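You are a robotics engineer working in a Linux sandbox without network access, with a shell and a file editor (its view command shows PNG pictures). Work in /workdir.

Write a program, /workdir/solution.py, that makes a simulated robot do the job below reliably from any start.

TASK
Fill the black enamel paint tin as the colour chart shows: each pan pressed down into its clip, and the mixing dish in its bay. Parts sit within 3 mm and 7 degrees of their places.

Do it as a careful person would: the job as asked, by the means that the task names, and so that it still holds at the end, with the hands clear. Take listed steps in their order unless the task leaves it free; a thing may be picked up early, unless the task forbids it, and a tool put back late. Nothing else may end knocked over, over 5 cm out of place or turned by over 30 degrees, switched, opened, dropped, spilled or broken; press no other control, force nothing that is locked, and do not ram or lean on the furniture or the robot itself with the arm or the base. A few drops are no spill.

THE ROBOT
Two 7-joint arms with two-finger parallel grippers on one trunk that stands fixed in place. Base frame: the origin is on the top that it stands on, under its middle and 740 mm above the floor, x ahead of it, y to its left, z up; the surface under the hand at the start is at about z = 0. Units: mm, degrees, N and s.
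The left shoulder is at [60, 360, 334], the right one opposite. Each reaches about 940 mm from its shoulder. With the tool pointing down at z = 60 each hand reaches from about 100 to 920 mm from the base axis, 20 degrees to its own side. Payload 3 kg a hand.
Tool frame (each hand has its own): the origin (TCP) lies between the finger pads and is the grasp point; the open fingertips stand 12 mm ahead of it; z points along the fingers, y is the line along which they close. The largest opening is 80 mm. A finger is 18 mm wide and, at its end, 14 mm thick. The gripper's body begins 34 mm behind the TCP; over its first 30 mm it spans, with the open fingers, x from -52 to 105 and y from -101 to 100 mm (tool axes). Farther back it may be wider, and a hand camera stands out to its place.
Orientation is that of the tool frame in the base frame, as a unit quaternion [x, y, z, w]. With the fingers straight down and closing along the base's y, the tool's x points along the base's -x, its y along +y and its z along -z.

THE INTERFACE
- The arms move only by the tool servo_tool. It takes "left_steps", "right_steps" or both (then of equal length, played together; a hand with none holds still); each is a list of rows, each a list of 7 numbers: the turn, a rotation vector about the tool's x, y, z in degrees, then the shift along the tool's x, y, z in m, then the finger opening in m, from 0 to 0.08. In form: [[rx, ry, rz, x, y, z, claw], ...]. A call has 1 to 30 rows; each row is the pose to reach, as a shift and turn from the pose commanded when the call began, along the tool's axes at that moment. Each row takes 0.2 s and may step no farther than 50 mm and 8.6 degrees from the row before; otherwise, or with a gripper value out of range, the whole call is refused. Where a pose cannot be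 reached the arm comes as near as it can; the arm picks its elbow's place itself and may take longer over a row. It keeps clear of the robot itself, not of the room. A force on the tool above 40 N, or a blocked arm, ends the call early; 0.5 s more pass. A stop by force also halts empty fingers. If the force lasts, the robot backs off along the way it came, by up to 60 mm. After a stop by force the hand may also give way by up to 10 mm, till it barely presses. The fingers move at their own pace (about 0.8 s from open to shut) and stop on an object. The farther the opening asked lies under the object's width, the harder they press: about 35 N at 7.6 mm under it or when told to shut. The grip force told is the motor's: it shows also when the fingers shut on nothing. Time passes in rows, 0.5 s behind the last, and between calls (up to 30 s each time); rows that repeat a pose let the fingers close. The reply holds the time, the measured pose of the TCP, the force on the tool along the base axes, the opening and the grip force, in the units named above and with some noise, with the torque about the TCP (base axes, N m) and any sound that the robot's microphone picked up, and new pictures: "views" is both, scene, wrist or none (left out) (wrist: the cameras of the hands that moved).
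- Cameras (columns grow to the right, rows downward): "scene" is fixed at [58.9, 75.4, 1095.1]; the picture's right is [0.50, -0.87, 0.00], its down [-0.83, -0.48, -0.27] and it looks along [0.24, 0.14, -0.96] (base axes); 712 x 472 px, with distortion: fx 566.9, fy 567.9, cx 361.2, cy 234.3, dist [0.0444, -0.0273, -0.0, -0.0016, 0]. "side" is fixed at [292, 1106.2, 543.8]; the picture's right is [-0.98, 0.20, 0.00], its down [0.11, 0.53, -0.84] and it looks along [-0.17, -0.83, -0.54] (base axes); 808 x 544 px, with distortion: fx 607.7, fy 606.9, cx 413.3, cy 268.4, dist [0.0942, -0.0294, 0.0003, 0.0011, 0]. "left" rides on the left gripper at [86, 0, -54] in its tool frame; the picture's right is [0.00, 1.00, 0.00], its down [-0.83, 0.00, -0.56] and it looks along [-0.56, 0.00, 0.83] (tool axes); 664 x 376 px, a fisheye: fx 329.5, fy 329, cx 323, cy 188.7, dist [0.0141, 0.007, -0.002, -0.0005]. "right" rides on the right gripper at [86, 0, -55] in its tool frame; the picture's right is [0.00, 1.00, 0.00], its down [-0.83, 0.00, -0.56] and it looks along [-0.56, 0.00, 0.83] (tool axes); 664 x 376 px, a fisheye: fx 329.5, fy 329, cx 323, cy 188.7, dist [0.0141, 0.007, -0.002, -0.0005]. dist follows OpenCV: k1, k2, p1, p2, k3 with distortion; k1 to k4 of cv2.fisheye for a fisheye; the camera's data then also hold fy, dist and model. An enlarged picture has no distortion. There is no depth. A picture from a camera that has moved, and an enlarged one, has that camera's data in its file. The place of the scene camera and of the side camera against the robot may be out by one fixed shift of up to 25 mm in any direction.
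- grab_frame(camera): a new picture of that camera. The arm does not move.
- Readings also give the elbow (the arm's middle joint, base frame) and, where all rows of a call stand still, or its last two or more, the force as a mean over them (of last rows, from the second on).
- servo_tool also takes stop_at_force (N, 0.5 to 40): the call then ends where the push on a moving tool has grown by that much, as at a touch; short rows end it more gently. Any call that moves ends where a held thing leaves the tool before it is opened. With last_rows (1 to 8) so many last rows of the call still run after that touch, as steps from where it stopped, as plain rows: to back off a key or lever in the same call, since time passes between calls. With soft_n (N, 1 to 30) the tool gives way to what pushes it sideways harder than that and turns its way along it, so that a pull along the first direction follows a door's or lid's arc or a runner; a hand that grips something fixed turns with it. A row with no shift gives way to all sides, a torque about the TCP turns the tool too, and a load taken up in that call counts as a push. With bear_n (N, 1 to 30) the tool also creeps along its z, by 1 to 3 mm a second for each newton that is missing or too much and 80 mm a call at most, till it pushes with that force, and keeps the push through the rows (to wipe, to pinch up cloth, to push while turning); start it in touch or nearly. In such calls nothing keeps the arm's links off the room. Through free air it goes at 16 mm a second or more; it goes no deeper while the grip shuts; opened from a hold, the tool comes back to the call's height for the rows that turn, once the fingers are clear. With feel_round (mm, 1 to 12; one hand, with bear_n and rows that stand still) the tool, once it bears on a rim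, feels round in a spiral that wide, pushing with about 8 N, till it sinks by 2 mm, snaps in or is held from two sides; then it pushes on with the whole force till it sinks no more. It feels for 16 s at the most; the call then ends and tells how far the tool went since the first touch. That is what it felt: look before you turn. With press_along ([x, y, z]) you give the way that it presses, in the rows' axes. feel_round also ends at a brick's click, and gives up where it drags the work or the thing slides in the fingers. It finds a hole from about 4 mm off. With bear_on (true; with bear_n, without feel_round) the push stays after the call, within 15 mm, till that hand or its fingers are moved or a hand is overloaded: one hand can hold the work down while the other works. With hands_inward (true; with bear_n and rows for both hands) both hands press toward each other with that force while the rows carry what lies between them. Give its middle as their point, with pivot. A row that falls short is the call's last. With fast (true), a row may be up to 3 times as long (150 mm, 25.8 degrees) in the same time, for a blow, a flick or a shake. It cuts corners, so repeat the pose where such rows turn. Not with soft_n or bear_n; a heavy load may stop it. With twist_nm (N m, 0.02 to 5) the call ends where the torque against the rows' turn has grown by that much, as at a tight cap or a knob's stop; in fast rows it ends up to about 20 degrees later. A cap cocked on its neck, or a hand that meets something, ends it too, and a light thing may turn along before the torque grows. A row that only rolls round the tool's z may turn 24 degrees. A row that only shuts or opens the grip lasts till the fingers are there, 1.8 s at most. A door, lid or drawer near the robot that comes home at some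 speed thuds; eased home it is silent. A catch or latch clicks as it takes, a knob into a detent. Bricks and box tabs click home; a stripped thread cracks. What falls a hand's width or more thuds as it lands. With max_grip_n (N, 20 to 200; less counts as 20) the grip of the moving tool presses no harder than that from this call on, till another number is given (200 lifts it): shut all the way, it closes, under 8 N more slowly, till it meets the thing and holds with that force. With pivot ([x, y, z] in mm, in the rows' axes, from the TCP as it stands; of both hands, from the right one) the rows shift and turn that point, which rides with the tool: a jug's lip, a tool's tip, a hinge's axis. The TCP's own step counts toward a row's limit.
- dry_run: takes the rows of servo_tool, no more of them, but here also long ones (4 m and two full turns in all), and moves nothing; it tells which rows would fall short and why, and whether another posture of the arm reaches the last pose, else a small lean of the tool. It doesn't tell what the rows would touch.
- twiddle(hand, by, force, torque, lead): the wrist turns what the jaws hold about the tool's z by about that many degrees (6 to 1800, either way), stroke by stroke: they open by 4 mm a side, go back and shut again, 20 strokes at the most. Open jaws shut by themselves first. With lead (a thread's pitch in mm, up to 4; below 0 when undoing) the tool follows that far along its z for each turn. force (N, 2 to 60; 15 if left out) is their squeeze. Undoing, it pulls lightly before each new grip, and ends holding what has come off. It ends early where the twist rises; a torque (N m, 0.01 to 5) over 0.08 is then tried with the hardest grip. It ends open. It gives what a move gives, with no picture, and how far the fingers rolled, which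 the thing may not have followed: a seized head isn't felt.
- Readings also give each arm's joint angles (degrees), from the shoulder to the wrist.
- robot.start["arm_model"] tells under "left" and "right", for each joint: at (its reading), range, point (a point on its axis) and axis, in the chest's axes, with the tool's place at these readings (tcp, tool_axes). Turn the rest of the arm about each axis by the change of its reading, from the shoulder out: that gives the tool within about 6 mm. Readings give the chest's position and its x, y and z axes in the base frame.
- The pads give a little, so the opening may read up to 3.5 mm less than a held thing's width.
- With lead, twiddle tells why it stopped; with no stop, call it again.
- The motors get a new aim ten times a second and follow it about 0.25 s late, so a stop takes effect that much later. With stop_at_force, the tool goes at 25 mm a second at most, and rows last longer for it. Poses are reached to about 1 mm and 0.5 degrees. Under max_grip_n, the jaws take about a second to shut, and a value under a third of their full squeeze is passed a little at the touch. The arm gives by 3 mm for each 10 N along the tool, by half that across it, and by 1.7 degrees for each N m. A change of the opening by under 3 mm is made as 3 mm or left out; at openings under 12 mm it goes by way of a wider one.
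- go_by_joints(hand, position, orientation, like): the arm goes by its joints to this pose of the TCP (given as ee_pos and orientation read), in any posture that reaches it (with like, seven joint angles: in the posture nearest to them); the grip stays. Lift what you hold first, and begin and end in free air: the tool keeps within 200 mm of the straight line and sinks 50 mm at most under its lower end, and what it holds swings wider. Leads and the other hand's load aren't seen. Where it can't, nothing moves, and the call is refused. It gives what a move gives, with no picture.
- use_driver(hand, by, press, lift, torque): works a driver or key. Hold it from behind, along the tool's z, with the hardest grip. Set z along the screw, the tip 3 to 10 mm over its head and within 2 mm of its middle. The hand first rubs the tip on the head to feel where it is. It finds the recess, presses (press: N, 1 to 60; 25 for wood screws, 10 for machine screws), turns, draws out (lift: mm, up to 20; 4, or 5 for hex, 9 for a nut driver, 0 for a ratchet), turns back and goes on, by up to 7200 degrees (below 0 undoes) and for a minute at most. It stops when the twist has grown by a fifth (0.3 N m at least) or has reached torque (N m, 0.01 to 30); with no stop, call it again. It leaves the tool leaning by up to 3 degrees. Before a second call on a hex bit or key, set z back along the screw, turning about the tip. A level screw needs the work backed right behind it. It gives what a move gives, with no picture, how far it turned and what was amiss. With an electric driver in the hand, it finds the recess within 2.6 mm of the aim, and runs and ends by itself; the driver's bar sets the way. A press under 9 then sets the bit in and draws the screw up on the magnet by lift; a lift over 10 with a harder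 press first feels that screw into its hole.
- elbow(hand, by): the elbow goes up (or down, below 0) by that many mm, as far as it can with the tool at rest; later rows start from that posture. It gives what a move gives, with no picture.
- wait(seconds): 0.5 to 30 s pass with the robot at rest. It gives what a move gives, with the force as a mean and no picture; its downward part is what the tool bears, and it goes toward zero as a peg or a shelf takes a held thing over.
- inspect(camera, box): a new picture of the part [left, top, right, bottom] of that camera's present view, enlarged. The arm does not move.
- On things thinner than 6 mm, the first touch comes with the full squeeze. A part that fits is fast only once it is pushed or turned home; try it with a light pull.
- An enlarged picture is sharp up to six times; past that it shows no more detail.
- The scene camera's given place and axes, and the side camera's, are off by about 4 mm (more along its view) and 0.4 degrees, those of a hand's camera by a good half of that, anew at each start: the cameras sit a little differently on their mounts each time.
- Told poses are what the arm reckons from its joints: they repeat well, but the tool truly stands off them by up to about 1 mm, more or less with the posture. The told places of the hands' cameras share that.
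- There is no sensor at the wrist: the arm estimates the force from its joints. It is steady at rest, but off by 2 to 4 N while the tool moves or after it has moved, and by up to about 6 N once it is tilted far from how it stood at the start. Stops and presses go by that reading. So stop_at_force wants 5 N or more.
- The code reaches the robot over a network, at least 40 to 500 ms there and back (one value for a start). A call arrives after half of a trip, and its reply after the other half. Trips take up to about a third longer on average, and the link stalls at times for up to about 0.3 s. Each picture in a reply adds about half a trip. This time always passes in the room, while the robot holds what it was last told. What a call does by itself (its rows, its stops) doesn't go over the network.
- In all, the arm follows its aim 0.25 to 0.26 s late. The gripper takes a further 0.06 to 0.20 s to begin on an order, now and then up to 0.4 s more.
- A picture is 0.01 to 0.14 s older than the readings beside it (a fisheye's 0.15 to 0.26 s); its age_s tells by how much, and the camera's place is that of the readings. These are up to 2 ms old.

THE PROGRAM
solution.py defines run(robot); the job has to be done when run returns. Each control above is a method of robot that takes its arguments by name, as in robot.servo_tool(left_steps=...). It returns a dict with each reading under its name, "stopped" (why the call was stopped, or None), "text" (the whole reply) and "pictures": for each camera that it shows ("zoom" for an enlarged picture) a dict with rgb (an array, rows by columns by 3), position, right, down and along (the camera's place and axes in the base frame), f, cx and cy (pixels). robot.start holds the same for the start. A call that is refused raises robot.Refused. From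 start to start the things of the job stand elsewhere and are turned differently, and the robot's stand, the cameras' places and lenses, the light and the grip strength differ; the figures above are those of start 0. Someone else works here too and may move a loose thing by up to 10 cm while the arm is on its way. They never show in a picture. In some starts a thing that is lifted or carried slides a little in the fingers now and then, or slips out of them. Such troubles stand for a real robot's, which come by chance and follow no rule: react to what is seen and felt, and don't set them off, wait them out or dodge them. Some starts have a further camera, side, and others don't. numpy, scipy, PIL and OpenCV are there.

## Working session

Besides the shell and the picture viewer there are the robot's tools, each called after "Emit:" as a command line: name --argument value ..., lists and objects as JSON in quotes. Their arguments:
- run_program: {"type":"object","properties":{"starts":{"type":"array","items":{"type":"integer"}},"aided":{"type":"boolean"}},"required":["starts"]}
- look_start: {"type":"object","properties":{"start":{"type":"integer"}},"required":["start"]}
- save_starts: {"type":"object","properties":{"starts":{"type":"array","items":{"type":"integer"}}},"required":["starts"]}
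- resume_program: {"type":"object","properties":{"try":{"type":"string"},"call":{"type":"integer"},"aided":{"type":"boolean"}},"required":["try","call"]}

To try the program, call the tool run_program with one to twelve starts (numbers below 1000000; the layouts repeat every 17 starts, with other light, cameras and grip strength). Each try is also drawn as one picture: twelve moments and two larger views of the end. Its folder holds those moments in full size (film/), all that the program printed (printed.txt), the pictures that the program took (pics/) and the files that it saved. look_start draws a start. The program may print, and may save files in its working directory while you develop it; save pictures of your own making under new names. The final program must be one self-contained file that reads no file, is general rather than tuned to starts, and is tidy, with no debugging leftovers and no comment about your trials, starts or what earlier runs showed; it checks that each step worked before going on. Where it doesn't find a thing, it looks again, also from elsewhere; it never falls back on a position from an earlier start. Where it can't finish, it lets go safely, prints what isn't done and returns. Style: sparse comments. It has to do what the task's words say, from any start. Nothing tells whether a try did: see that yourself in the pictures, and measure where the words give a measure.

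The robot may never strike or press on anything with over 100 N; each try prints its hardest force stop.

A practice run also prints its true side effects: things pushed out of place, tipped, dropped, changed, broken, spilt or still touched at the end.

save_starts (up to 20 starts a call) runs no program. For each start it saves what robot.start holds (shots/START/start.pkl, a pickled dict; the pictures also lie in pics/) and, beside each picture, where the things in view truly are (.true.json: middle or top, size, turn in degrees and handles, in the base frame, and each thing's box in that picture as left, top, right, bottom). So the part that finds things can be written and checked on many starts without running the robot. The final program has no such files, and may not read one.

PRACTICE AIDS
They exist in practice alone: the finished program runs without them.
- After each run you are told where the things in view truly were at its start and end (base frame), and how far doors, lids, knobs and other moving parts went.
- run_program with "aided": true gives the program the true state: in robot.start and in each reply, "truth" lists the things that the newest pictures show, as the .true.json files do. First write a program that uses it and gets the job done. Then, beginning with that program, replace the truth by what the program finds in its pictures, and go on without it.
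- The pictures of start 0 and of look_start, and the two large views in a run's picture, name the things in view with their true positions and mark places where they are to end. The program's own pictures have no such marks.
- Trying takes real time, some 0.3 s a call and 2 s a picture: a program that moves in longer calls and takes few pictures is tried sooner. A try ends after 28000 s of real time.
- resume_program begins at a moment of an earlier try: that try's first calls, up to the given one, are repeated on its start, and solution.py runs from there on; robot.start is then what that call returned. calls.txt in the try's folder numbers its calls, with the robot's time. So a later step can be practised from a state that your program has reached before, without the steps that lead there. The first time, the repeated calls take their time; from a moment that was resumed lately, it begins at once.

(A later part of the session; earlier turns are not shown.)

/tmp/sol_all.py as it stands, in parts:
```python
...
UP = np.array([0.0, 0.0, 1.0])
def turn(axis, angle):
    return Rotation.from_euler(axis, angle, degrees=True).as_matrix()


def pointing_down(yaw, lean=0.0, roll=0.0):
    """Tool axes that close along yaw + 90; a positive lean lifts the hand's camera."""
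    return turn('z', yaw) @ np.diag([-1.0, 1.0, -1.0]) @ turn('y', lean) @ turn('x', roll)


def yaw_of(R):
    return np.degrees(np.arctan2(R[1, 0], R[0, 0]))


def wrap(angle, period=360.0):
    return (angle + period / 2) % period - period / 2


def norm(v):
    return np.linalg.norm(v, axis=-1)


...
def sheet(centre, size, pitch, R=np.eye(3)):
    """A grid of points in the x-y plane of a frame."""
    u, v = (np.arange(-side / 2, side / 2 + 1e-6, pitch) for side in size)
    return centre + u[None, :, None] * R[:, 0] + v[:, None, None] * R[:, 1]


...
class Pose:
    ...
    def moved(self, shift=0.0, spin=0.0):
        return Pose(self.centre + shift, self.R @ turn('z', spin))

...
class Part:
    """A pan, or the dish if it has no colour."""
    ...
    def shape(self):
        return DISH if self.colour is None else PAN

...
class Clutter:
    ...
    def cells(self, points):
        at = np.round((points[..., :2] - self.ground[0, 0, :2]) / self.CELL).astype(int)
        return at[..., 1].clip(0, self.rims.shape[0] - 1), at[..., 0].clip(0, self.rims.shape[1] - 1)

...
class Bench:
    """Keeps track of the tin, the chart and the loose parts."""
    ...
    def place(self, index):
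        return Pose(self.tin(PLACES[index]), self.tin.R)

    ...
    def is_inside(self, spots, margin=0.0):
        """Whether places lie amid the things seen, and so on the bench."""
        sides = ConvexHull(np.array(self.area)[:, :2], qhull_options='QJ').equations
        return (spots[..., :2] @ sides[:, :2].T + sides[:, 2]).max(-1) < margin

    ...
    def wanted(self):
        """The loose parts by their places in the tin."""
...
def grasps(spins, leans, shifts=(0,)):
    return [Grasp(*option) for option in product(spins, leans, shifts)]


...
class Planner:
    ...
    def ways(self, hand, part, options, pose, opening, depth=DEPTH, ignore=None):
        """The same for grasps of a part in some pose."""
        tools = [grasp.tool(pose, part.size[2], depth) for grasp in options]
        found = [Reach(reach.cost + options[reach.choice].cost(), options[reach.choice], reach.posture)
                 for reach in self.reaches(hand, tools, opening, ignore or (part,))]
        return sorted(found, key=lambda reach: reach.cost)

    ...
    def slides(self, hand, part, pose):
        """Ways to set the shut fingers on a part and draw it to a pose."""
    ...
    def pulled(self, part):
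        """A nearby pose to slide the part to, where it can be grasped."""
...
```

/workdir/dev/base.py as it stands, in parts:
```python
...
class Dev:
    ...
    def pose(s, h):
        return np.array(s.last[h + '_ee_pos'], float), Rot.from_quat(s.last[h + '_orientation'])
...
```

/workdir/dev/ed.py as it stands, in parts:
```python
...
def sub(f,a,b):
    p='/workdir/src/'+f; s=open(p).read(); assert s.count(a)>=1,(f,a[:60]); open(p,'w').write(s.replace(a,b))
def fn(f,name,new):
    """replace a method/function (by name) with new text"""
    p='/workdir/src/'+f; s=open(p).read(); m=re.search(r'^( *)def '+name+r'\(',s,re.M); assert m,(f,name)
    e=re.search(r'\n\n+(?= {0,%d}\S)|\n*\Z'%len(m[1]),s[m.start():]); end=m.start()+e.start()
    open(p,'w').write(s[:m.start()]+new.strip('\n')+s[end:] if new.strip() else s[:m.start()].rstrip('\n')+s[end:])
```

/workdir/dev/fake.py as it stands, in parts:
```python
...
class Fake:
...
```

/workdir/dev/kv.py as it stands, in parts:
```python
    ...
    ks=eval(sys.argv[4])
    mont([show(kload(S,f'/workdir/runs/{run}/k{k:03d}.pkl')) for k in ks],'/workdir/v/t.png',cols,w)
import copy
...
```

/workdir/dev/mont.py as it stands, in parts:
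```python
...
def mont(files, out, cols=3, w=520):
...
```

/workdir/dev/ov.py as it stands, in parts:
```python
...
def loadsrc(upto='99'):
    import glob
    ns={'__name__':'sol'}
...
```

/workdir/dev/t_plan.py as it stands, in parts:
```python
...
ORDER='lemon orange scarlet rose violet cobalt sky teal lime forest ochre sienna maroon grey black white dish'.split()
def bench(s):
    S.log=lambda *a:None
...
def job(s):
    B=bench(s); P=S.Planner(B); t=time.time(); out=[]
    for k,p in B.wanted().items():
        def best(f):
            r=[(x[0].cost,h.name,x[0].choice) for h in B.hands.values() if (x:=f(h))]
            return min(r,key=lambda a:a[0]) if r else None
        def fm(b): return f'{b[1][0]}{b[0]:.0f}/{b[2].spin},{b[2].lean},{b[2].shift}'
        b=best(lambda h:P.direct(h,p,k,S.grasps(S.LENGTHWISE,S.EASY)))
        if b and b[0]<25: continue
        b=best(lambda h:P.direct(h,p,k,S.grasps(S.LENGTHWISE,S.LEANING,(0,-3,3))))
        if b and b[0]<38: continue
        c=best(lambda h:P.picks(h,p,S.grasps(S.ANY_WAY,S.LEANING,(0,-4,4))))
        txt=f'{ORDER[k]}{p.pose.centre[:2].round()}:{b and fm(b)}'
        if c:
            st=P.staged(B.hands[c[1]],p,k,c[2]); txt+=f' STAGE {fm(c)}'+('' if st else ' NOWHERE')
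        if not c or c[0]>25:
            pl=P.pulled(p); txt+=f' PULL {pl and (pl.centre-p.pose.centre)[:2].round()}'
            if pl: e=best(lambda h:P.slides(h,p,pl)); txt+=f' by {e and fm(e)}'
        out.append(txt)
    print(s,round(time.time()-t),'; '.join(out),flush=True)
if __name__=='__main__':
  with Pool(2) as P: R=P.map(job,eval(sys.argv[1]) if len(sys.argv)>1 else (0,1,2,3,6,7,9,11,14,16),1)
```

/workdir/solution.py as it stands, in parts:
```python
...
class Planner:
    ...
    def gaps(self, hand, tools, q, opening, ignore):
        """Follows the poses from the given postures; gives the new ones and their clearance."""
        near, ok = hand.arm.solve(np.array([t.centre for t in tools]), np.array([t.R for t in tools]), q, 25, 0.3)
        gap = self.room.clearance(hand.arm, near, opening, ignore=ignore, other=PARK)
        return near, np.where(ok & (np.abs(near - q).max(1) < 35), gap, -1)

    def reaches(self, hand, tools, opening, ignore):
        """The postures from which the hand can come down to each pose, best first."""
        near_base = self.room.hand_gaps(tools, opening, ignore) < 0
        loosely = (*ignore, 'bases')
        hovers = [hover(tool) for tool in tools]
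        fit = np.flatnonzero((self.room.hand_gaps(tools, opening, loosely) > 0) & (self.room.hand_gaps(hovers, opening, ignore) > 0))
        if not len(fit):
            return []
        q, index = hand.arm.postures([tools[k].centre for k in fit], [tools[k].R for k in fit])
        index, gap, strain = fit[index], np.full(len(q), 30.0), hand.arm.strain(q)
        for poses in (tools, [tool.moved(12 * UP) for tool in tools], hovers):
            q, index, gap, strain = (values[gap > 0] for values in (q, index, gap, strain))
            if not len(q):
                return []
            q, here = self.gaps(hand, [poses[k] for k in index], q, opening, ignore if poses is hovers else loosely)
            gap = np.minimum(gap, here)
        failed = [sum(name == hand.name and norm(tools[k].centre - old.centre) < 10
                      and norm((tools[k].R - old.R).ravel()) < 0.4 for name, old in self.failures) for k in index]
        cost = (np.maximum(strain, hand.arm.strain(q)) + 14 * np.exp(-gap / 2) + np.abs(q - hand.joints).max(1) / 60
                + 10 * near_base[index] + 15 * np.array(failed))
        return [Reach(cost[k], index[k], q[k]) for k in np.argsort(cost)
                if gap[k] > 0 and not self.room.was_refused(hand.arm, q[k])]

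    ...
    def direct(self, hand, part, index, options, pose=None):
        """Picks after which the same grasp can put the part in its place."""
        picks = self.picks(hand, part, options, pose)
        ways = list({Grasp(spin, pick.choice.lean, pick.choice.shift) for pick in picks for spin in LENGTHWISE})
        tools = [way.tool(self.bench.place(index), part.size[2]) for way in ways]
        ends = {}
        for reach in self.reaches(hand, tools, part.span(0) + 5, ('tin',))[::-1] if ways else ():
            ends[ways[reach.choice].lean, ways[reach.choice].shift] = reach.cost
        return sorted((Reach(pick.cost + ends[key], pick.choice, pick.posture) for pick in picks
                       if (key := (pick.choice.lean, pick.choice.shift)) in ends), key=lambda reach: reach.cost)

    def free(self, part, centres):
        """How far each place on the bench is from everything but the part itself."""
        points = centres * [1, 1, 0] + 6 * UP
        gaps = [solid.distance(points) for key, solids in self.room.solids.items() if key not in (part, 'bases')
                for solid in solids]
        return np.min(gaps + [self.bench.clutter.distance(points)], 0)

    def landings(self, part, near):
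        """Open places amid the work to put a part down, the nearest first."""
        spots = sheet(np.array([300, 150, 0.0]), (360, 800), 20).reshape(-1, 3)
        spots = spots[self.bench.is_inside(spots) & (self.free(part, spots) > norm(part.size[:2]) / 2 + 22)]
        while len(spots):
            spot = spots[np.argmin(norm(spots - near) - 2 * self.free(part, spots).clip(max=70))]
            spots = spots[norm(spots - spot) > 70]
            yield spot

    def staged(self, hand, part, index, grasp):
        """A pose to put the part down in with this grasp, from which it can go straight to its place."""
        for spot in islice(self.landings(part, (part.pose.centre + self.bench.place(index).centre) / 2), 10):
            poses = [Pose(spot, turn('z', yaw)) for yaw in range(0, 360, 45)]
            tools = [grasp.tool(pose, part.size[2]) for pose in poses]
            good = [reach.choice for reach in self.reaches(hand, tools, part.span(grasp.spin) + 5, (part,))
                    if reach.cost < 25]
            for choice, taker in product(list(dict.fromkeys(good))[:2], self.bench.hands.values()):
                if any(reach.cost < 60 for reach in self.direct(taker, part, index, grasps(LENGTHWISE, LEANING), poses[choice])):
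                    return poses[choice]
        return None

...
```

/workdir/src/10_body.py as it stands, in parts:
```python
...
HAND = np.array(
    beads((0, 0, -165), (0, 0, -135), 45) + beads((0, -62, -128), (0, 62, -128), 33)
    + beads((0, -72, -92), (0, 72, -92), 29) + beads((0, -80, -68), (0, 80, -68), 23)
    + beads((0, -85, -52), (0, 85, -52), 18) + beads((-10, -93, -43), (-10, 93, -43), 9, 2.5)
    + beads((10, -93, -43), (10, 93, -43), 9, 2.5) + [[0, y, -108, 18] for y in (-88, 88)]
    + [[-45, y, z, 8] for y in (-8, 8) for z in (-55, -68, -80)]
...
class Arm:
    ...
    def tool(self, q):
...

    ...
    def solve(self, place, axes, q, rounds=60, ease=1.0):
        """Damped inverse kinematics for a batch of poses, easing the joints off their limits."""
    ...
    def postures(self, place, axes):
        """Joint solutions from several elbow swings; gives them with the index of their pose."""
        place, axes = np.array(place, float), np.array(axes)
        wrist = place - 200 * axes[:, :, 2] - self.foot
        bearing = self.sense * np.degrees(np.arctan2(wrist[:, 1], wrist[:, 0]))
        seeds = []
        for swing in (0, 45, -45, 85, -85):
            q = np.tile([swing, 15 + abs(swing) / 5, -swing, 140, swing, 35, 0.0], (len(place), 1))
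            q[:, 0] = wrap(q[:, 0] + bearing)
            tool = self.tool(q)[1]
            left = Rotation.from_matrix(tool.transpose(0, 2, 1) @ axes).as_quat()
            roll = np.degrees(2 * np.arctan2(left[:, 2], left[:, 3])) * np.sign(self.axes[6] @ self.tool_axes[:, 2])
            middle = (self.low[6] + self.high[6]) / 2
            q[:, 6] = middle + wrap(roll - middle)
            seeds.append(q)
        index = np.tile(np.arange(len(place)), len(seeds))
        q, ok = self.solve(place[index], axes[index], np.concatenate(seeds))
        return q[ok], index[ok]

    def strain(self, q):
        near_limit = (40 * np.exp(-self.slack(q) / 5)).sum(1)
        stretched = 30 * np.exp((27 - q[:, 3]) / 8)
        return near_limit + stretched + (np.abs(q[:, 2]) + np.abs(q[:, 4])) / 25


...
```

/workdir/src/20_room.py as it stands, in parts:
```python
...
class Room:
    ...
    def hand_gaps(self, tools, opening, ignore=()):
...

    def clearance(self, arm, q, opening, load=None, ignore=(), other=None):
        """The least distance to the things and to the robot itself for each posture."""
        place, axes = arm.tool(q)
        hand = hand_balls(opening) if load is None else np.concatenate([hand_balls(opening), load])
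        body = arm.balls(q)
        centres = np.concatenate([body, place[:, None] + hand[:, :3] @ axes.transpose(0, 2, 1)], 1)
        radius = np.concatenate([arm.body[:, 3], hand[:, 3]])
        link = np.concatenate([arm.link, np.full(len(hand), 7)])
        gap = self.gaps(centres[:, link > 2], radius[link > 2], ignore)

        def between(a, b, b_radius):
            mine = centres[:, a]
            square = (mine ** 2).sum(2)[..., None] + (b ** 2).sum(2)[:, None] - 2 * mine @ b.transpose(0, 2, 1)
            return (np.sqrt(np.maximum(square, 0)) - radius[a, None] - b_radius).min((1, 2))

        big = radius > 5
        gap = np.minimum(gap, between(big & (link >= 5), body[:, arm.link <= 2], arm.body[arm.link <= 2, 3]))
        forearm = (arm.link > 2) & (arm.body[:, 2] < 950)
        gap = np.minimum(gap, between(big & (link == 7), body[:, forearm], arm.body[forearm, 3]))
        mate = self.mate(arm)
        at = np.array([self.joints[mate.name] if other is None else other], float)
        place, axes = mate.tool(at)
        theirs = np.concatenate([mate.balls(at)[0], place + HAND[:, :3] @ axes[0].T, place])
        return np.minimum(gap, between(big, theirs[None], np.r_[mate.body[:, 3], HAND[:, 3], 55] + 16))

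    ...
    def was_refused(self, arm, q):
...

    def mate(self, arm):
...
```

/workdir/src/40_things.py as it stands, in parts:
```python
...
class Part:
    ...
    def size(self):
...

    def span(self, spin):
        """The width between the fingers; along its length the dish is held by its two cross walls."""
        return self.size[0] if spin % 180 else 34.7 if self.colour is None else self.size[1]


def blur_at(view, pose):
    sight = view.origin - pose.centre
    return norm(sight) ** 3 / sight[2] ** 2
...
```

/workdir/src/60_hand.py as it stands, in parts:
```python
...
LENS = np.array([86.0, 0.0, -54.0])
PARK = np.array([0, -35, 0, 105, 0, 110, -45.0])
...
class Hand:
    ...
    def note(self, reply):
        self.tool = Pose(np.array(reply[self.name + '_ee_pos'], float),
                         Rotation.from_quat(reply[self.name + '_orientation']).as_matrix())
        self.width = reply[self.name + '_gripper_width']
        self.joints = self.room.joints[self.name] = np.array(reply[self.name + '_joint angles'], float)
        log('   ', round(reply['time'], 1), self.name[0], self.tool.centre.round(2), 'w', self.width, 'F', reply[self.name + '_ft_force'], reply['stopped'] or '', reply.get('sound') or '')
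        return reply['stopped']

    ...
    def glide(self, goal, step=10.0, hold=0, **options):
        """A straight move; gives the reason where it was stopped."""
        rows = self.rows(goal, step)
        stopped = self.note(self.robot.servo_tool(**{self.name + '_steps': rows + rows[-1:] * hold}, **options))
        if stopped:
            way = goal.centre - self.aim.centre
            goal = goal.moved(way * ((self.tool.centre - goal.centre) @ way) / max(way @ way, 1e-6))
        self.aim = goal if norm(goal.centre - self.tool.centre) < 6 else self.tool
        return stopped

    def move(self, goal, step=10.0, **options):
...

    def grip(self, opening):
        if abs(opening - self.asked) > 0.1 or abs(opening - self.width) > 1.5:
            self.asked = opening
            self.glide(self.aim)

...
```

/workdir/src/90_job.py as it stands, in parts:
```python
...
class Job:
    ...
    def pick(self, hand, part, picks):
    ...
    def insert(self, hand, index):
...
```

```bash
cd /workdir && cat dev/ed.py && python3 - <<'EOF'
import sys; sys.path.insert(0,'dev')
from ed import *
sub('src/60_hand.py',"""        self.aim = goal if norm(goal.centre - self.tool.centre) < 6 else self.tool
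        return stopped
""","""        self.aim = self.tool if stopped and 'now the measured' in stopped else goal
        return stopped
""")
sub('src/60_hand.py',"'w', self.width,","'w', self.width, 'q', *np.int32(self.joints),")
sub('src/20_room.py',"""        gap = np.minimum(gap, between(big & (link >= 5), body[:, arm.link <= 2], arm.body[arm.link <= 2, 3]))
""","""        trunk, girth = body[:, arm.link <= 2], arm.body[arm.link <= 2, 3]
        gap = np.minimum(gap, between(big & (link >= 5), trunk, girth + 18))
        gap = np.minimum(gap, between(big & (link == 7), trunk, girth + 38))
""")
sub('src/20_room.py',"""        return np.minimum(gap, between(big, theirs[None], np.r_[mate.body[:, 3], HAND[:, 3], 55] + 16))""",
"""        theirs = np.concatenate([theirs, mate.foot + np.outer((20, 60, 100, 140), UP)])
        return np.minimum(gap, between(big, theirs[None], np.r_[mate.body[:, 3], HAND[:, 3], 55, [68] * 4] + 50))""")
sub('src/10_body.py',"""        return q[ok], index[ok]
""","""        ok &= np.abs(q[:, 4]) < 105
        return q[ok], index[ok]
""")
sub('src/10_body.py',"(np.abs(q[:, 2]) + np.abs(q[:, 4])) / 25","(q[:, 2] / 45) ** 2 + (q[:, 4] / 45) ** 2")
EOF
cat > dev/t_near.py <<'EOF'
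import sys,time; sys.path.insert(0,'dev')
from kv import *
from fake import Fake
np.set_printoptions(suppress=True,linewidth=200)
S=loadsrc('80'); S.log=lambda *a:None
B=S.Bench(Fake(S,0)); P=S.Planner(B); h=B.hands['left']; B.room.joints['right']=S.PARK
for xy in [(76,468),(139,433),(171,357),(177,396),(122,250),(36,231),(164,286),(113,237),(74,212)]:
    p=S.Part(S.Pose(np.array([*xy,0.]),np.eye(3)),np.ones(3)); b=np.degrees(np.arctan2(xy[1]-360,xy[0]-60))
    line=f'{xy} r{np.hypot(xy[0]-60,xy[1]-360):.0f}:'
    for lean in (0,20,40,50,55,58):
        r=P.ways(h,p,S.grasps(range(0,360,5),(lean,),(0,)),p.pose,36)
        ok=sorted({int(S.wrap(x.choice.spin-b-180)) for x in r})
        line+=f' L{lean}'+(f'[{ok[0]}..{ok[-1]}]n{len(ok)}c{r[0].cost:.0f}' if r else '-')
    print(line)
EOF
python3 dev/t_near.py
```

```text
import re
def sub(f,a,b):
    p='/workdir/src/'+f; s=open(p).read(); assert s.count(a)>=1,(f,a[:60]); open(p,'w').write(s.replace(a,b))
def fn(f,name,new):
    """replace a method/function (by name) with new text"""
    p='/workdir/src/'+f; s=open(p).read(); m=re.search(r'^( *)def '+name+r'\(',s,re.M); assert m,(f,name)
    e=re.search(r'\n\n+(?= {0,%d}\S)|\n*\Z'%len(m[1]),s[m.start():]); end=m.start()+e.start()
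    open(p,'w').write(s[:m.start()]+new.strip('\n')+s[end:] if new.strip() else s[:m.start()].rstrip('\n')+s[end:])
(76, 468) r109: L0- L20- L40- L50[-176..178]n8c39 L55[-176..178]n8c40 L58[-176..178]n9c46
(139, 433) r108: L0- L20- L40- L50[-177..177]n15c40 L55[-177..177]n16c40 L58[-177..177]n18c46
(171, 357) r111: L0- L20- L40- L50[-178..176]n17c39 L55[-178..176]n18c39 L58[-178..176]n19c45
(177, 396) r122: L0- L20- L40- L50[-177..177]n24c38 L55[-177..177]n26c27 L58[-177..177]n26c34
(122, 250) r126: L0- L20- L40[-179..175]n14c51 L50[-179..175]n24c37 L55[-179..175]n22c27 L58[-179..175]n22c34
(36, 231) r131: L0- L20- L40[-169..160]n3c39 L50[-164..155]n12c27 L55[-154..155]n12c29 L58[-149..155]n11c36
(164, 286) r128: L0- L20- L40[-179..160]n17c44 L50[-179..175]n25c37 L55[-179..175]n27c27 L58[-179..175]n27c34
(113, 237) r134: L0- L20- L40[-178..176]n18c44 L50[-178..176]n21c26 L55[-178..176]n21c27 L58[-178..176]n19c34
(74, 212) r149: L0- L20- L40[-175..179]n19c24 L50[-175..179]n20c24 L55[-175..129]n17c26 L58[-170..129]n16c34Traceback (most recent call last):
  File "<stdin>", line 3, in <module>
  File "/workdir/dev/ed.py", line 3, in sub
    p='/workdir/src/'+f; s=open(p).read(); assert s.count(a)>=1,(f,a[:60]); open(p,'w').write(s.replace(a,b))
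                           ~~~~^^^
FileNotFoundError: [Errno 2] No such file or directory: '/workdir/src/src/60_hand.py'
```

```bash
cd /workdir && python3 - <<'EOF'
import sys; sys.path.insert(0,'dev')
from ed import *
sub('60_hand.py',"""        self.aim = goal if norm(goal.centre - self.tool.centre) < 6 else self.tool
        return stopped
""","""        self.aim = self.tool if stopped and 'now the measured' in stopped else goal
        return stopped
""")
sub('60_hand.py',"'w', self.width,","'w', self.width, 'q', *np.int32(self.joints),")
sub('60_hand.py',"""    def grip(self, opening):""","""    def back_off(self, goal, step=10.0):
        if self.glide(goal, step):
            self.move(goal, step / 2)

    def grip(self, opening):""")
sub('20_room.py',"""        gap = np.minimum(gap, between(big & (link >= 5), body[:, arm.link <= 2], arm.body[arm.link <= 2, 3]))
""","""        trunk, girth = body[:, arm.link <= 2], arm.body[arm.link <= 2, 3]
        gap = np.minimum(gap, between(big & (link >= 5), trunk, girth + 18))
        gap = np.minimum(gap, between(big & (link == 7), trunk, girth + 38))
""")
sub('20_room.py',"""        return np.minimum(gap, between(big, theirs[None], np.r_[mate.body[:, 3], HAND[:, 3], 55] + 16))""",
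"""        theirs = np.concatenate([theirs, mate.foot + np.outer((20, 60, 100, 140), UP)])
        return np.minimum(gap, between(big, theirs[None], np.r_[mate.body[:, 3], HAND[:, 3], 55, [66] * 4] + 50))""")
sub('10_body.py',"""        return q[ok], index[ok]
""","""        ok &= np.abs(q[:, 4]) < 105
        return q[ok], index[ok]
""")
sub('10_body.py',"(np.abs(q[:, 2]) + np.abs(q[:, 4])) / 25","(q[:, 2] / 45) ** 2 + (q[:, 4] / 45) ** 2")
fn('40_things.py','span','''
    def span(self, spin):
        """The width between the fingers; along its length the dish is held by its two cross walls."""
        if spin % 90:
            return norm(self.size[:2])
        return self.size[0] if spin % 180 else 34.7 if self.colour is None else self.size[1]
''')
EOF
cat > src/80_plan.py <<'EOF'
# ---------------------------------------------------------------- choosing grasps

DEPTH = 5.2
PAD = sheet(np.array([0, 0, 2.7]), (18, 19), 0.5, turn('x', 90)).reshape(-1, 3)
LENGTHWISE, ACROSS, ANY_WAY = (0, 180), (90, 270), (0, 90, 180, 270)
ASKEW = tuple(spin + skew for spin in LENGTHWISE for skew in (-15, 15, 45, 60, 75, 105, 120, 135))
EASY, LEANING = (0, 10), (0, 10, -10, 20, -20, 30, 40, 50)


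@dataclass(frozen=True)
class Grasp:
    """Spin 0 and 180 close along the part's length; the shift is toward the hand's back; depth 0 is a touch on top."""
    spin: float
    lean: float
    shift: float = 0.0
    depth: float = DEPTH

    def tool(self, part, pose):
        yaw = yaw_of(pose.R) + self.spin
        R = pointing_down(yaw, self.lean)
        pad = PAD @ R.T
        low = pad[:, 2].min()
        middle = pad[pad[:, 2] <= low + max(self.depth, 0.3)].mean(0) * [1, 1, 0]
        height = part.size[2] - self.depth - low
        return Pose(pose.centre - middle + height * UP + turn('z', yaw)[:, 0] * self.shift, R)

    def opening(self, part):
        return part.span(self.spin) + 4 if self.depth else 0

    def cost(self):
        skew = wrap(self.spin, 90) if self.depth else 0
        return (self.lean / 12) ** 2 + min(abs(self.shift), 5) + (skew / 15) ** 2


def grasps(spins, leans, shifts=(0,), depth=DEPTH):
    return [Grasp(*option, depth) for option in product(spins, leans, shifts)]


def hover(tool):
    return tool.moved(12 * UP - 30 * tool.R[:, 2])


@dataclass
class Reach:
    cost: float
    choice: object
    posture: np.ndarray


def by_cost(reaches):
    return sorted(reaches, key=lambda reach: reach.cost)


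class Planner:
    def __init__(self, bench):
        self.bench, self.room = bench, bench.room
        self.failures = []

    def gaps(self, hand, tools, q, opening, ignore):
        """Follows the poses from the given postures; gives the new ones and their clearance."""
        near, ok = hand.arm.solve(np.array([t.centre for t in tools]), np.array([t.R for t in tools]), q, 25, 0.3)
        gap = self.room.clearance(hand.arm, near, opening, ignore=ignore, other=PARK)
        return near, np.where(ok & (np.abs(near - q).max(1) < 35), gap, -1)

    def reaches(self, hand, tools, opening, ignore):
        """The postures from which the hand can come down to each pose, best first."""
        room, loosely = self.room, (*ignore, 'bases')
        hovers, lenses = [hover(tool) for tool in tools], np.array([tool(LENS) for tool in tools])
        near_base = room.hand_gaps(tools, opening, ignore) < 0
        fit = np.flatnonzero((room.hand_gaps(tools, opening, loosely) > 0) & (room.hand_gaps(hovers, opening, ignore) > 0)
                             & np.all([base.distance(lenses) > 0.5 for base in room.solids['bases']], 0))
        if not len(fit):
            return []
        q, index = hand.arm.postures([tools[k].centre for k in fit], [tools[k].R for k in fit])
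        index, gap, strain = fit[index], np.full(len(q), 30.0), hand.arm.strain(q)
        for poses in (tools, [tool.moved(12 * UP) for tool in tools], hovers):
            q, index, gap, strain = (values[gap > 0] for values in (q, index, gap, strain))
            if not len(q):
                return []
            q, here = self.gaps(hand, [poses[k] for k in index], q, opening, ignore if poses is hovers else loosely)
            gap = np.minimum(gap, here)
        failed = [sum(name == hand.name and norm(tools[k].centre - old.centre) < 10
                      and norm((tools[k].R - old.R).ravel()) < 0.4 for name, old in self.failures) for k in index]
        cost = (np.maximum(strain, hand.arm.strain(q)) + 14 * np.exp(-gap / 2) + np.abs(q - hand.joints).max(1) / 60
                + 10 * near_base[index] + 15 * np.array(failed))
        return by_cost(Reach(cost[k], index[k], q[k]) for k in np.flatnonzero(gap > 0)
                       if not room.was_refused(hand.arm, q[k]))

    def picks(self, hand, part, options, pose=None):
        """The same for grasps of a part, where it lies or in another pose."""
        found = []
        for opening in {grasp.opening(part) for grasp in options}:
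            alike = [grasp for grasp in options if grasp.opening(part) == opening]
            tools = [grasp.tool(part, pose or part.pose) for grasp in alike]
            found += [Reach(reach.cost + alike[reach.choice].cost(), alike[reach.choice], reach.posture)
                      for reach in self.reaches(hand, tools, opening, (part,))]
        return by_cost(found)

    def direct(self, hand, part, index, options, pose=None):
        """Picks after which the same grasp can put the part in its place."""
        picks = self.picks(hand, part, options, pose)
        ways = list({Grasp(spin, pick.choice.lean, pick.choice.shift) for pick in picks for spin in LENGTHWISE})
        tools = [way.tool(part, self.bench.place(index)) for way in ways]
        ends = {}
        for reach in self.reaches(hand, tools, part.span(0) + 5, ('tin',))[::-1] if ways else ():
            ends[ways[reach.choice].lean, ways[reach.choice].shift] = reach.cost
        return by_cost(Reach(pick.cost + ends[key], pick.choice, pick.posture) for pick in picks
                       if (key := (pick.choice.lean, pick.choice.shift)) in ends)

    def free(self, part, centres):
        """How far each place on the bench is from everything but the part itself."""
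        points = centres * [1, 1, 0] + 6 * UP
        gaps = [solid.distance(points) for key, solids in self.room.solids.items() if key not in (part, 'bases')
                for solid in solids]
        return np.min(gaps + [self.bench.clutter.distance(points)], 0)

    def landings(self, part, near):
        """Open places amid the work to put a part down, the nearest first."""
        spots = sheet(np.array([300, 150, 0.0]), (360, 800), 20).reshape(-1, 3)
        spots = spots[self.bench.is_inside(spots) & (self.free(part, spots) > norm(part.size[:2]) / 2 + 22)]
        while len(spots):
            spot = spots[np.argmin(norm(spots - near) - 2 * self.free(part, spots).clip(max=70))]
            spots = spots[norm(spots - spot) > 70]
            yield spot

    def staged(self, hand, part, index, grasp):
        """A pose to put the part down in with this grasp, from which it can go straight to its place."""
        for spot in islice(self.landings(part, (part.pose.centre + self.bench.place(index).centre) / 2), 12):
            poses = [Pose(spot, turn('z', yaw)) for yaw in range(0, 360, 45)]
            reaches = self.reaches(hand, [grasp.tool(part, pose) for pose in poses], grasp.opening(part) + 1, (part,))
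            good = list(dict.fromkeys(reach.choice for reach in reaches if reach.cost < 25))
            for choice, taker in product(good[:3], self.bench.hands.values()):
                if any(way.cost < 30 for way in self.direct(taker, part, index, grasps(LENGTHWISE, LEANING), poses[choice])):
                    return poses[choice]
        return None

    def pulls(self, part):
        """Straight ways over the bench to where the part can be grasped, the shortest first."""
        edge = part.pose(sheet(np.zeros(3), part.size[:2], part.size[0] / 4).reshape(-1, 3))
        now = self.free(part, edge).min()
        for distance in (15, 30, 50, 75, 105):
            found = []
            for way in (turn('z', yaw)[:, 0] * distance for yaw in range(0, 360, 30)):
                gaps = self.free(part, edge + np.linspace(0.1, 1, 10)[:, None, None] * way).min(1)
                if gaps.min() > min(now - 0.5, 3) and self.bench.is_inside(part.pose.centre + way, 25):
                    found += [Reach(picks[0].cost, way, None) for hand in self.bench.hands.values()
                              if (picks := self.picks(hand, part, grasps(ANY_WAY, LEANING), part.pose.moved(way)))]
            yield from (pull.choice for pull in by_cost(found)[:3] if pull.cost < 20)

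    def slide(self, hands, part, limit):
        """A hand, its ways to pinch the part or to press on its top, and the way to draw it."""
        leans = (0, 20, -20, 40, 50, 55)
        if part.colour is None:
            options = grasps(LENGTHWISE, leans) + grasps(ACROSS, leans, range(-36, 37, 12))
        else:
            options = grasps(ANY_WAY + ASKEW, leans, (0, 4)) + grasps(range(0, 360, 15), leans[:4], depth=0)
        holds = {hand: [pick for pick in self.picks(hand, part, options)[:20] if pick.cost < limit] for hand in hands}
        for way in self.pulls(part) if any(holds.values()) else ():
            for hand in hands:
                if found := [pick for pick in holds[hand] if self.follows(hand, part, pick, way)]:
                    return hand, found, way
        return None

    def follows(self, hand, part, pick, way):
        tool, q = pick.choice.tool(part, part.pose), pick.posture[None]
        stops = [tool.moved(way * share) for share in np.linspace(0, 1, int(norm(way) / 20) + 2)]
        for stop in stops + [hover(stops[-1])]:
            q, gap = self.gaps(hand, [stop], q, pick.choice.opening(part), (part, 'bases'))
            if gap[0] <= 0:
                return False
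        return True


EOF
python3 - <<'EOF'
s=open('/workdir/dev/t_plan.py').read()
s=s.replace("""            pl=P.pulled(p); txt+=f' PULL {pl and (pl.centre-p.pose.centre)[:2].round()}'
            if pl: e=best(lambda h:P.slides(h,p,pl)); txt+=f' by {e and fm(e)}'
""","""            e=P.slide(list(B.hands.values()),p,100)
            txt+=f' PULL {e and (e[2][:2].round(),fm((e[1][0].cost,e[0].name,e[1][0].choice)),e[1][0].choice.depth)}'
""").replace("(e[2][:2].round(),","(e[2][:2].round().tolist(),")
open('/workdir/dev/t_plan.py','w').write(s)
EOF
time python3 dev/t_plan.py
```

```text
1 16 cobalt[ 258. -268.]:None STAGE r25/270,-20,-4; teal[358. 569.]:None STAGE l18/270,40,4; lime[177. 397.]:l47/180,50,0 STAGE l43/270,50,0 PULL ([43.0, -25.0], 'l32/195,55,4', 5.2); ochre[234. 436.]:l45/180,50,0 STAGE l17/270,40,0; maroon[122.  52.]:None STAGE r6/90,-10,0; white[147. -14.]:None STAGE l4/90,0,0
0 18 sky[447.  97.]:None PULL ([-0.0, -15.0], 'r6/0,20,0', 0); ochre[259. 679.]:None STAGE l36/270,50,4 PULL ([-0.0, -15.0], 'l21/255,40,0', 0); black[ 268. -196.]:None STAGE l5/270,-20,0
2 16 orange[ 76. 467.]:None PULL None; violet[ 84. 103.]:None STAGE r4/270,20,0; forest[79. 35.]:None STAGE r15/270,40,0; ochre[112. 236.]:l44/180,50,0 STAGE l25/90,50,0 PULL ([8.0, -13.0], 'r36/135,55,0', 5.2); white[ 256. -254.]:None STAGE l3/270,-10,0
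3 26 scarlet[ 314. -329.]:None STAGE l6/90,-20,0; lime[165. 444.]:None PULL None; forest[ 294. -162.]:None STAGE l2/270,0,0; ochre[266. 489.]:None PULL ([25.0, -43.0], 'l46/210,40,0', 0); grey[190. 385.]:None STAGE l46/270,40,4 PULL None; white[  87. -239.]:None PULL ([15.0, 26.0], 'r29/-15,55,0', 5.2)
6 14 cobalt[ 361. -270.]:None STAGE l5/270,-20,0; teal[248. 562.]:l42/0,0,0 STAGE l24/0,0,0; lime[120. 518.]:None PULL ([50.0, 0.0], 'l27/330,40,0', 0); ochre[290. 500.]:l38/0,0,0 STAGE l16/90,-10,0; white[ 443. -124.]:None STAGE l8/90,10,-4
9 9 orange[268. 679.]:None STAGE l11/270,-10,0
7 14 orange[241. 411.]:None STAGE l40/270,20,0 PULL ([8.0, -13.0], 'r12/60,-20,0', 0); forest[ 399. -334.]:None STAGE l3/90,0,0; maroon[ 170. -118.]:None STAGE l2/90,0,0; dish[ 273. -385.]:None PULL ([0.0, 15.0], 'r22/270,40,36', 5.2)
11 17 lemon[137. 433.]:None PULL None; sky[ 295. -368.]:None PULL ([15.0, 26.0], 'r46/315,50,4', 5.2); lime[268. 477.]:None STAGE l31/270,0,4 PULL ([-15.0, -26.0], 'l31/165,50,0', 5.2); sienna[ 76. 141.]:None STAGE r8/90,10,0; maroon[ 450. -108.]:None STAGE r3/270,0,0
14 24 lemon[163. 287.]:None STAGE l46/90,50,0 PULL ([26.0, -15.0], 'l34/120,50,4', 5.2); teal[351. 763.]:None STAGE l13/90,-20,-4; ochre[430. 649.]:l43/0,40,3 STAGE l2/180,0,0 NOWHERE; grey[ 21. 696.]:None PULL ([26.0, -15.0], 'l24/255,50,0', 5.2)
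16 20 lemon[216. 338.]:l54/0,50,3 STAGE r7/90,-20,0; orange[329. 586.]:None STAGE l22/90,-20,-4; violet[ 409. -260.]:None STAGE l2/90,0,0; cobalt[ 350. -299.]:None STAGE r38/90,50,4 PULL ([8.0, 13.0], 'r14/30,40,0', 0); sienna[252. 545.]:None STAGE l57/90,50,-4 PULL ([25.0, -43.0], 'l19/45,-20,0', 0); grey[228. 492.]:l45/180,50,0 STAGE l44/180,50,0 PULL ([43.0, 25.0], 'l28/210,40,0', 0)
real	1m32.249s
user	2m35.637s
sys	0m1.003s
```

```bash
cd /workdir && cat > dev/t_map.py <<'EOF'
import sys; sys.path.insert(0,'dev')
from t_plan import *
def draw(B,x0=-100,x1=700,y0=-500,y1=850,k=0.9):
    xs,ys=np.arange(x1,x0,-1/k),np.arange(y1,y0,-1/k); G=np.stack([*np.meshgrid(xs,ys,indexing='ij'),np.full((len(xs),len(ys)),6.)],-1)
    im=np.full((*G.shape[:2],3),235,np.uint8); c=B.clutter.cells(G)
    im[B.is_inside(G)]=(215,235,215)
    t=B.clutter.tops[c]; im[t>0]=np.stack([200-t[t>0]/2]*3,-1)*[1,.8,1]; im[B.clutter.rims[c]]=(40,120,200)
    for key,sol in B.room.solids.items():
        for s in sol:
            m=s.distance(G)<0
            if key=='bases': im[m&(s.distance(G)>-1.5)]=(0,0,255)
            else: im[m]=(255*np.clip(key.colour[::-1],0,1)*.85 if key.colour is not None else (255,0,255)) if isinstance(key,S.Part) else (130,130,130)
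    return im
if __name__=='__main__':
    ims=[]
    for s in eval(sys.argv[1]):
        im=draw(bench(s)); cv2.putText(im,str(s),(5,40),0,1.3,(0,0,0),2); ims.append(im)
    mont(ims,'/workdir/v/t.png',2,int(sys.argv[2]) if len(sys.argv)>2 else 900)
EOF
python3 dev/t_map.py "(2,3,11,14)"
```

```text
(no output)
```

View /workdir/v/t.png

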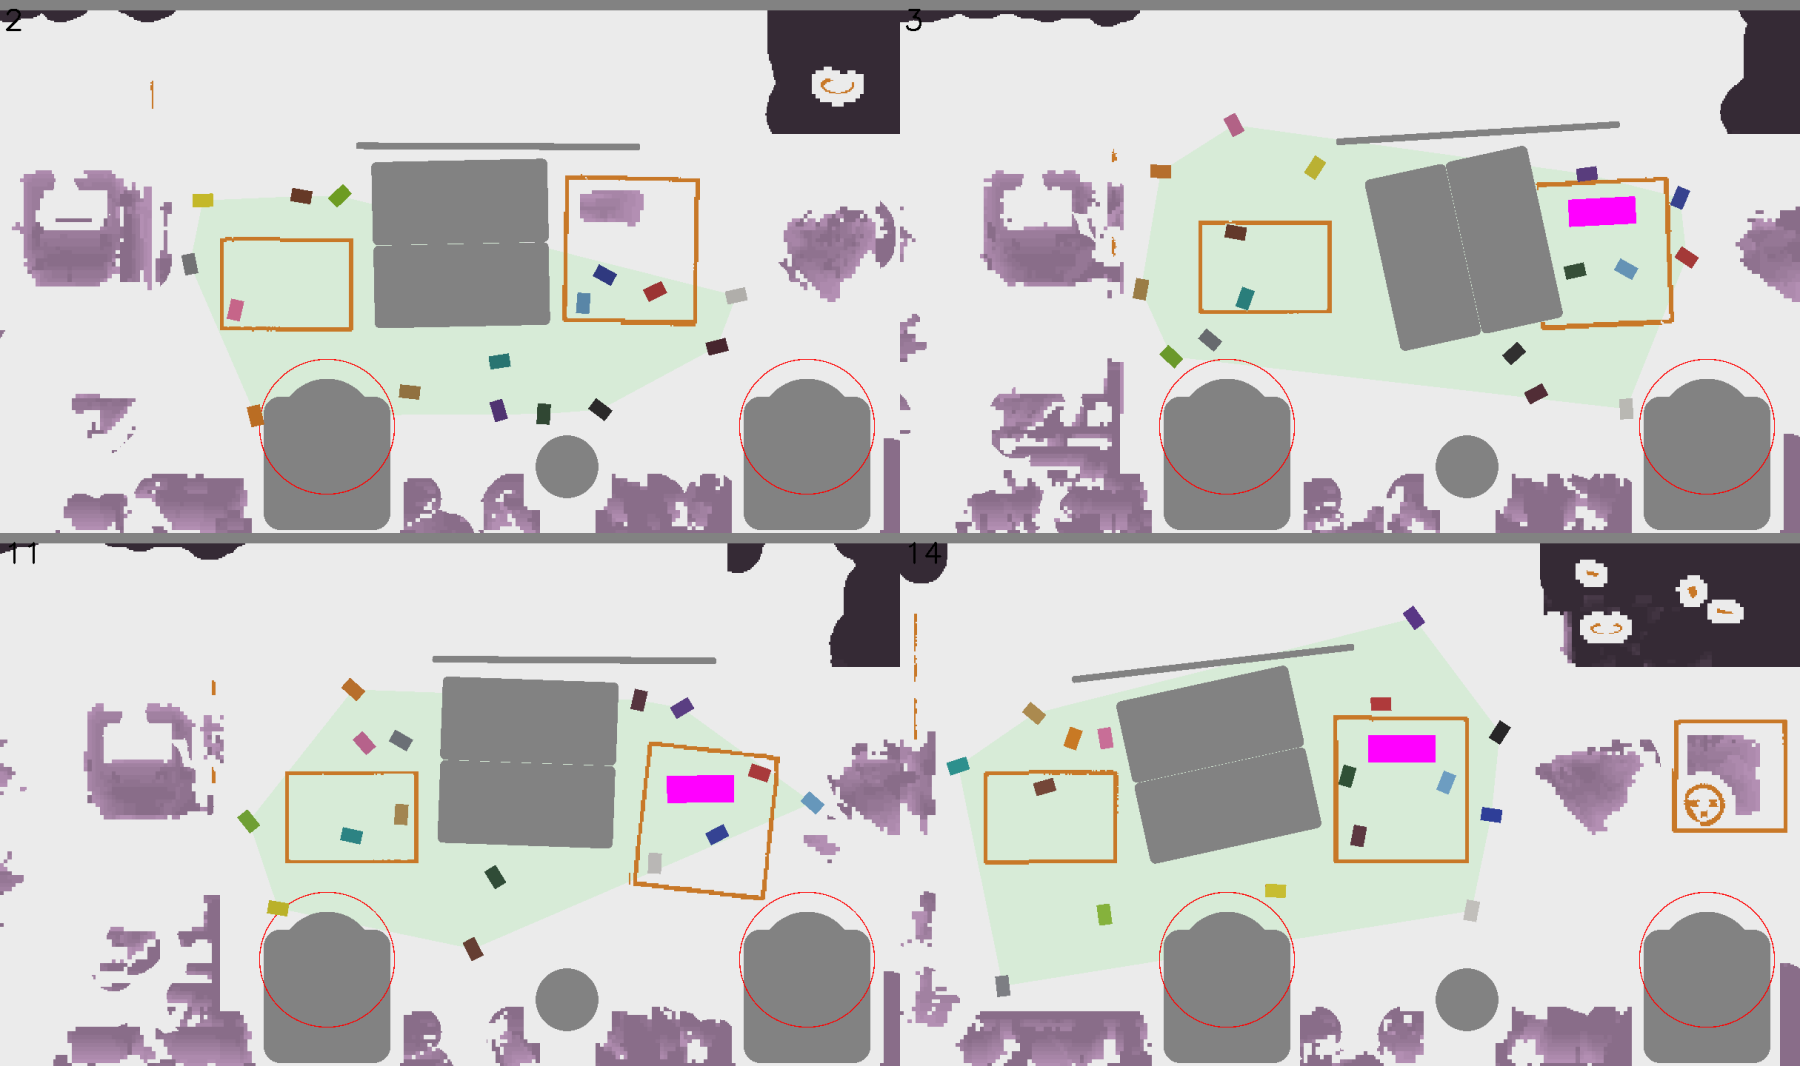

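```bash
cd /workdir && python3 dev/t_map.py "(7,16,1,6)" && cat > /tmp/t1.py <<'EOF'
import sys; sys.path.insert(0,'dev')
from t_plan import *
for s,k in ((6,7),(6,10),(11,8),(14,10),(16,11),(16,13),(3,10)):
    B=bench(s); P=S.Planner(B); p=B.wanted()[k]; h=B.hands['left']
    r=P.picks(h,p,S.grasps(S.ANY_WAY,S.LEANING,(0,-4,4)))[:1]
    for x in r:
        t=x.choice.tool(p,p.pose); q,g=P.gaps(h,[t],x.posture[None],x.choice.opening(p),(p,'bases'))
        print(s,ORDER[k],x.choice,round(x.cost),'q',q[0].round(),'strain',h.arm.strain(q).round(),'gap',g.round(1),B.room.hand_gaps([t],x.choice.opening(p),(p,'bases')).round(1),B.room.hand_gaps([t],x.choice.opening(p),(p,)).round(1))
    ts=[S.Grasp(sp,l).tool(p,B.place(k)) for l in (0,10,20,-10) for sp in (0,180)]
    for hh in B.hands.values():
        r=P.reaches(hh,ts,35,('tin',)); print('    ins',hh.name,[(x.choice,round(x.cost)) for x in r[:1]],r and r[0].posture.round())
EOF
python3 /tmp/t1.py
```

```text
6 teal Grasp(spin=0, lean=0, shift=0, depth=5.2) 24 q [  33.   33.  -55.  163.   96.   26. -108.] strain [10.] gap [2.8] [2.8] [2.8]
    ins right [(np.int64(3), 2)] [ 63.  30.   6. 119.  13.  33.  73.]
    ins left [(np.int64(5), 14)] [135.  33. -83. 163.  59.  53. -20.]
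6 ochre Grasp(spin=90, lean=-10, shift=0, depth=5.2) 16 q [-24.  20.  17. 166.  76. -16.  22.] strain [13.] gap [-1.] [5.4] [5.4]
    ins right [(np.int64(3), 1)] [ 55.  39.   5. 102.  10.  42.  67.]
    ins left [(np.int64(5), 1)] [ 23.  10.   2. 151.   5.  39.   6.]
11 lime Grasp(spin=270, lean=0, shift=4, depth=5.2) 31 q [-69.  28.  52. 169.  73. -23. -53.] strain [24.] gap [-1.] [6.3] [6.3]
    ins right [(np.int64(3), 1)] [ 71.  32.  -2. 113.  -3.  44. -16.]
    ins left [(np.int64(4), 7)] [ 54.   2.  -8. 164. -28.  31. -19.]
14 ochre Grasp(spin=180, lean=0, shift=0, depth=5.2) 2 q [-38.  26.  -0. 141.  -0.  13. -78.] strain [0.] gap [6.3] [6.3] [6.3]
    ins right [] []
    ins left [] []
16 sienna Grasp(spin=90, lean=50, shift=-4, depth=5.2) 57 q [-101.   21.   32.  165.   99.   39.   -6.] strain [12.] gap [0.] [2.4] [2.4]
    ins right [(np.int64(2), 0)] [ 53.  25.   5. 127.  12.  33.  51.]
    ins left [(np.int64(4), 2)] [ 33.  12.   8. 149.  18.  37.  22.]
16 grey Grasp(spin=180, lean=50, shift=0, depth=5.2) 44 q [  2.  18. -12. 167. -76.  45.   5.] strain [13.] gap [2.1] [2.1] [1.6]
    ins right [(np.int64(2), 0)] [ 50.  28.   5. 122.  10.  36.  48.]
    ins left [(np.int64(4), 1)] [ 31.  15.   6. 142.  15.  40.  21.]
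    ins right [(np.int64(5), 0)] [ 47.  34.   5. 110.  12.  52.  31.]
    ins left [(np.int64(5), 1)] [ 25.  15.   9. 144.  20.  37.  29.]
```

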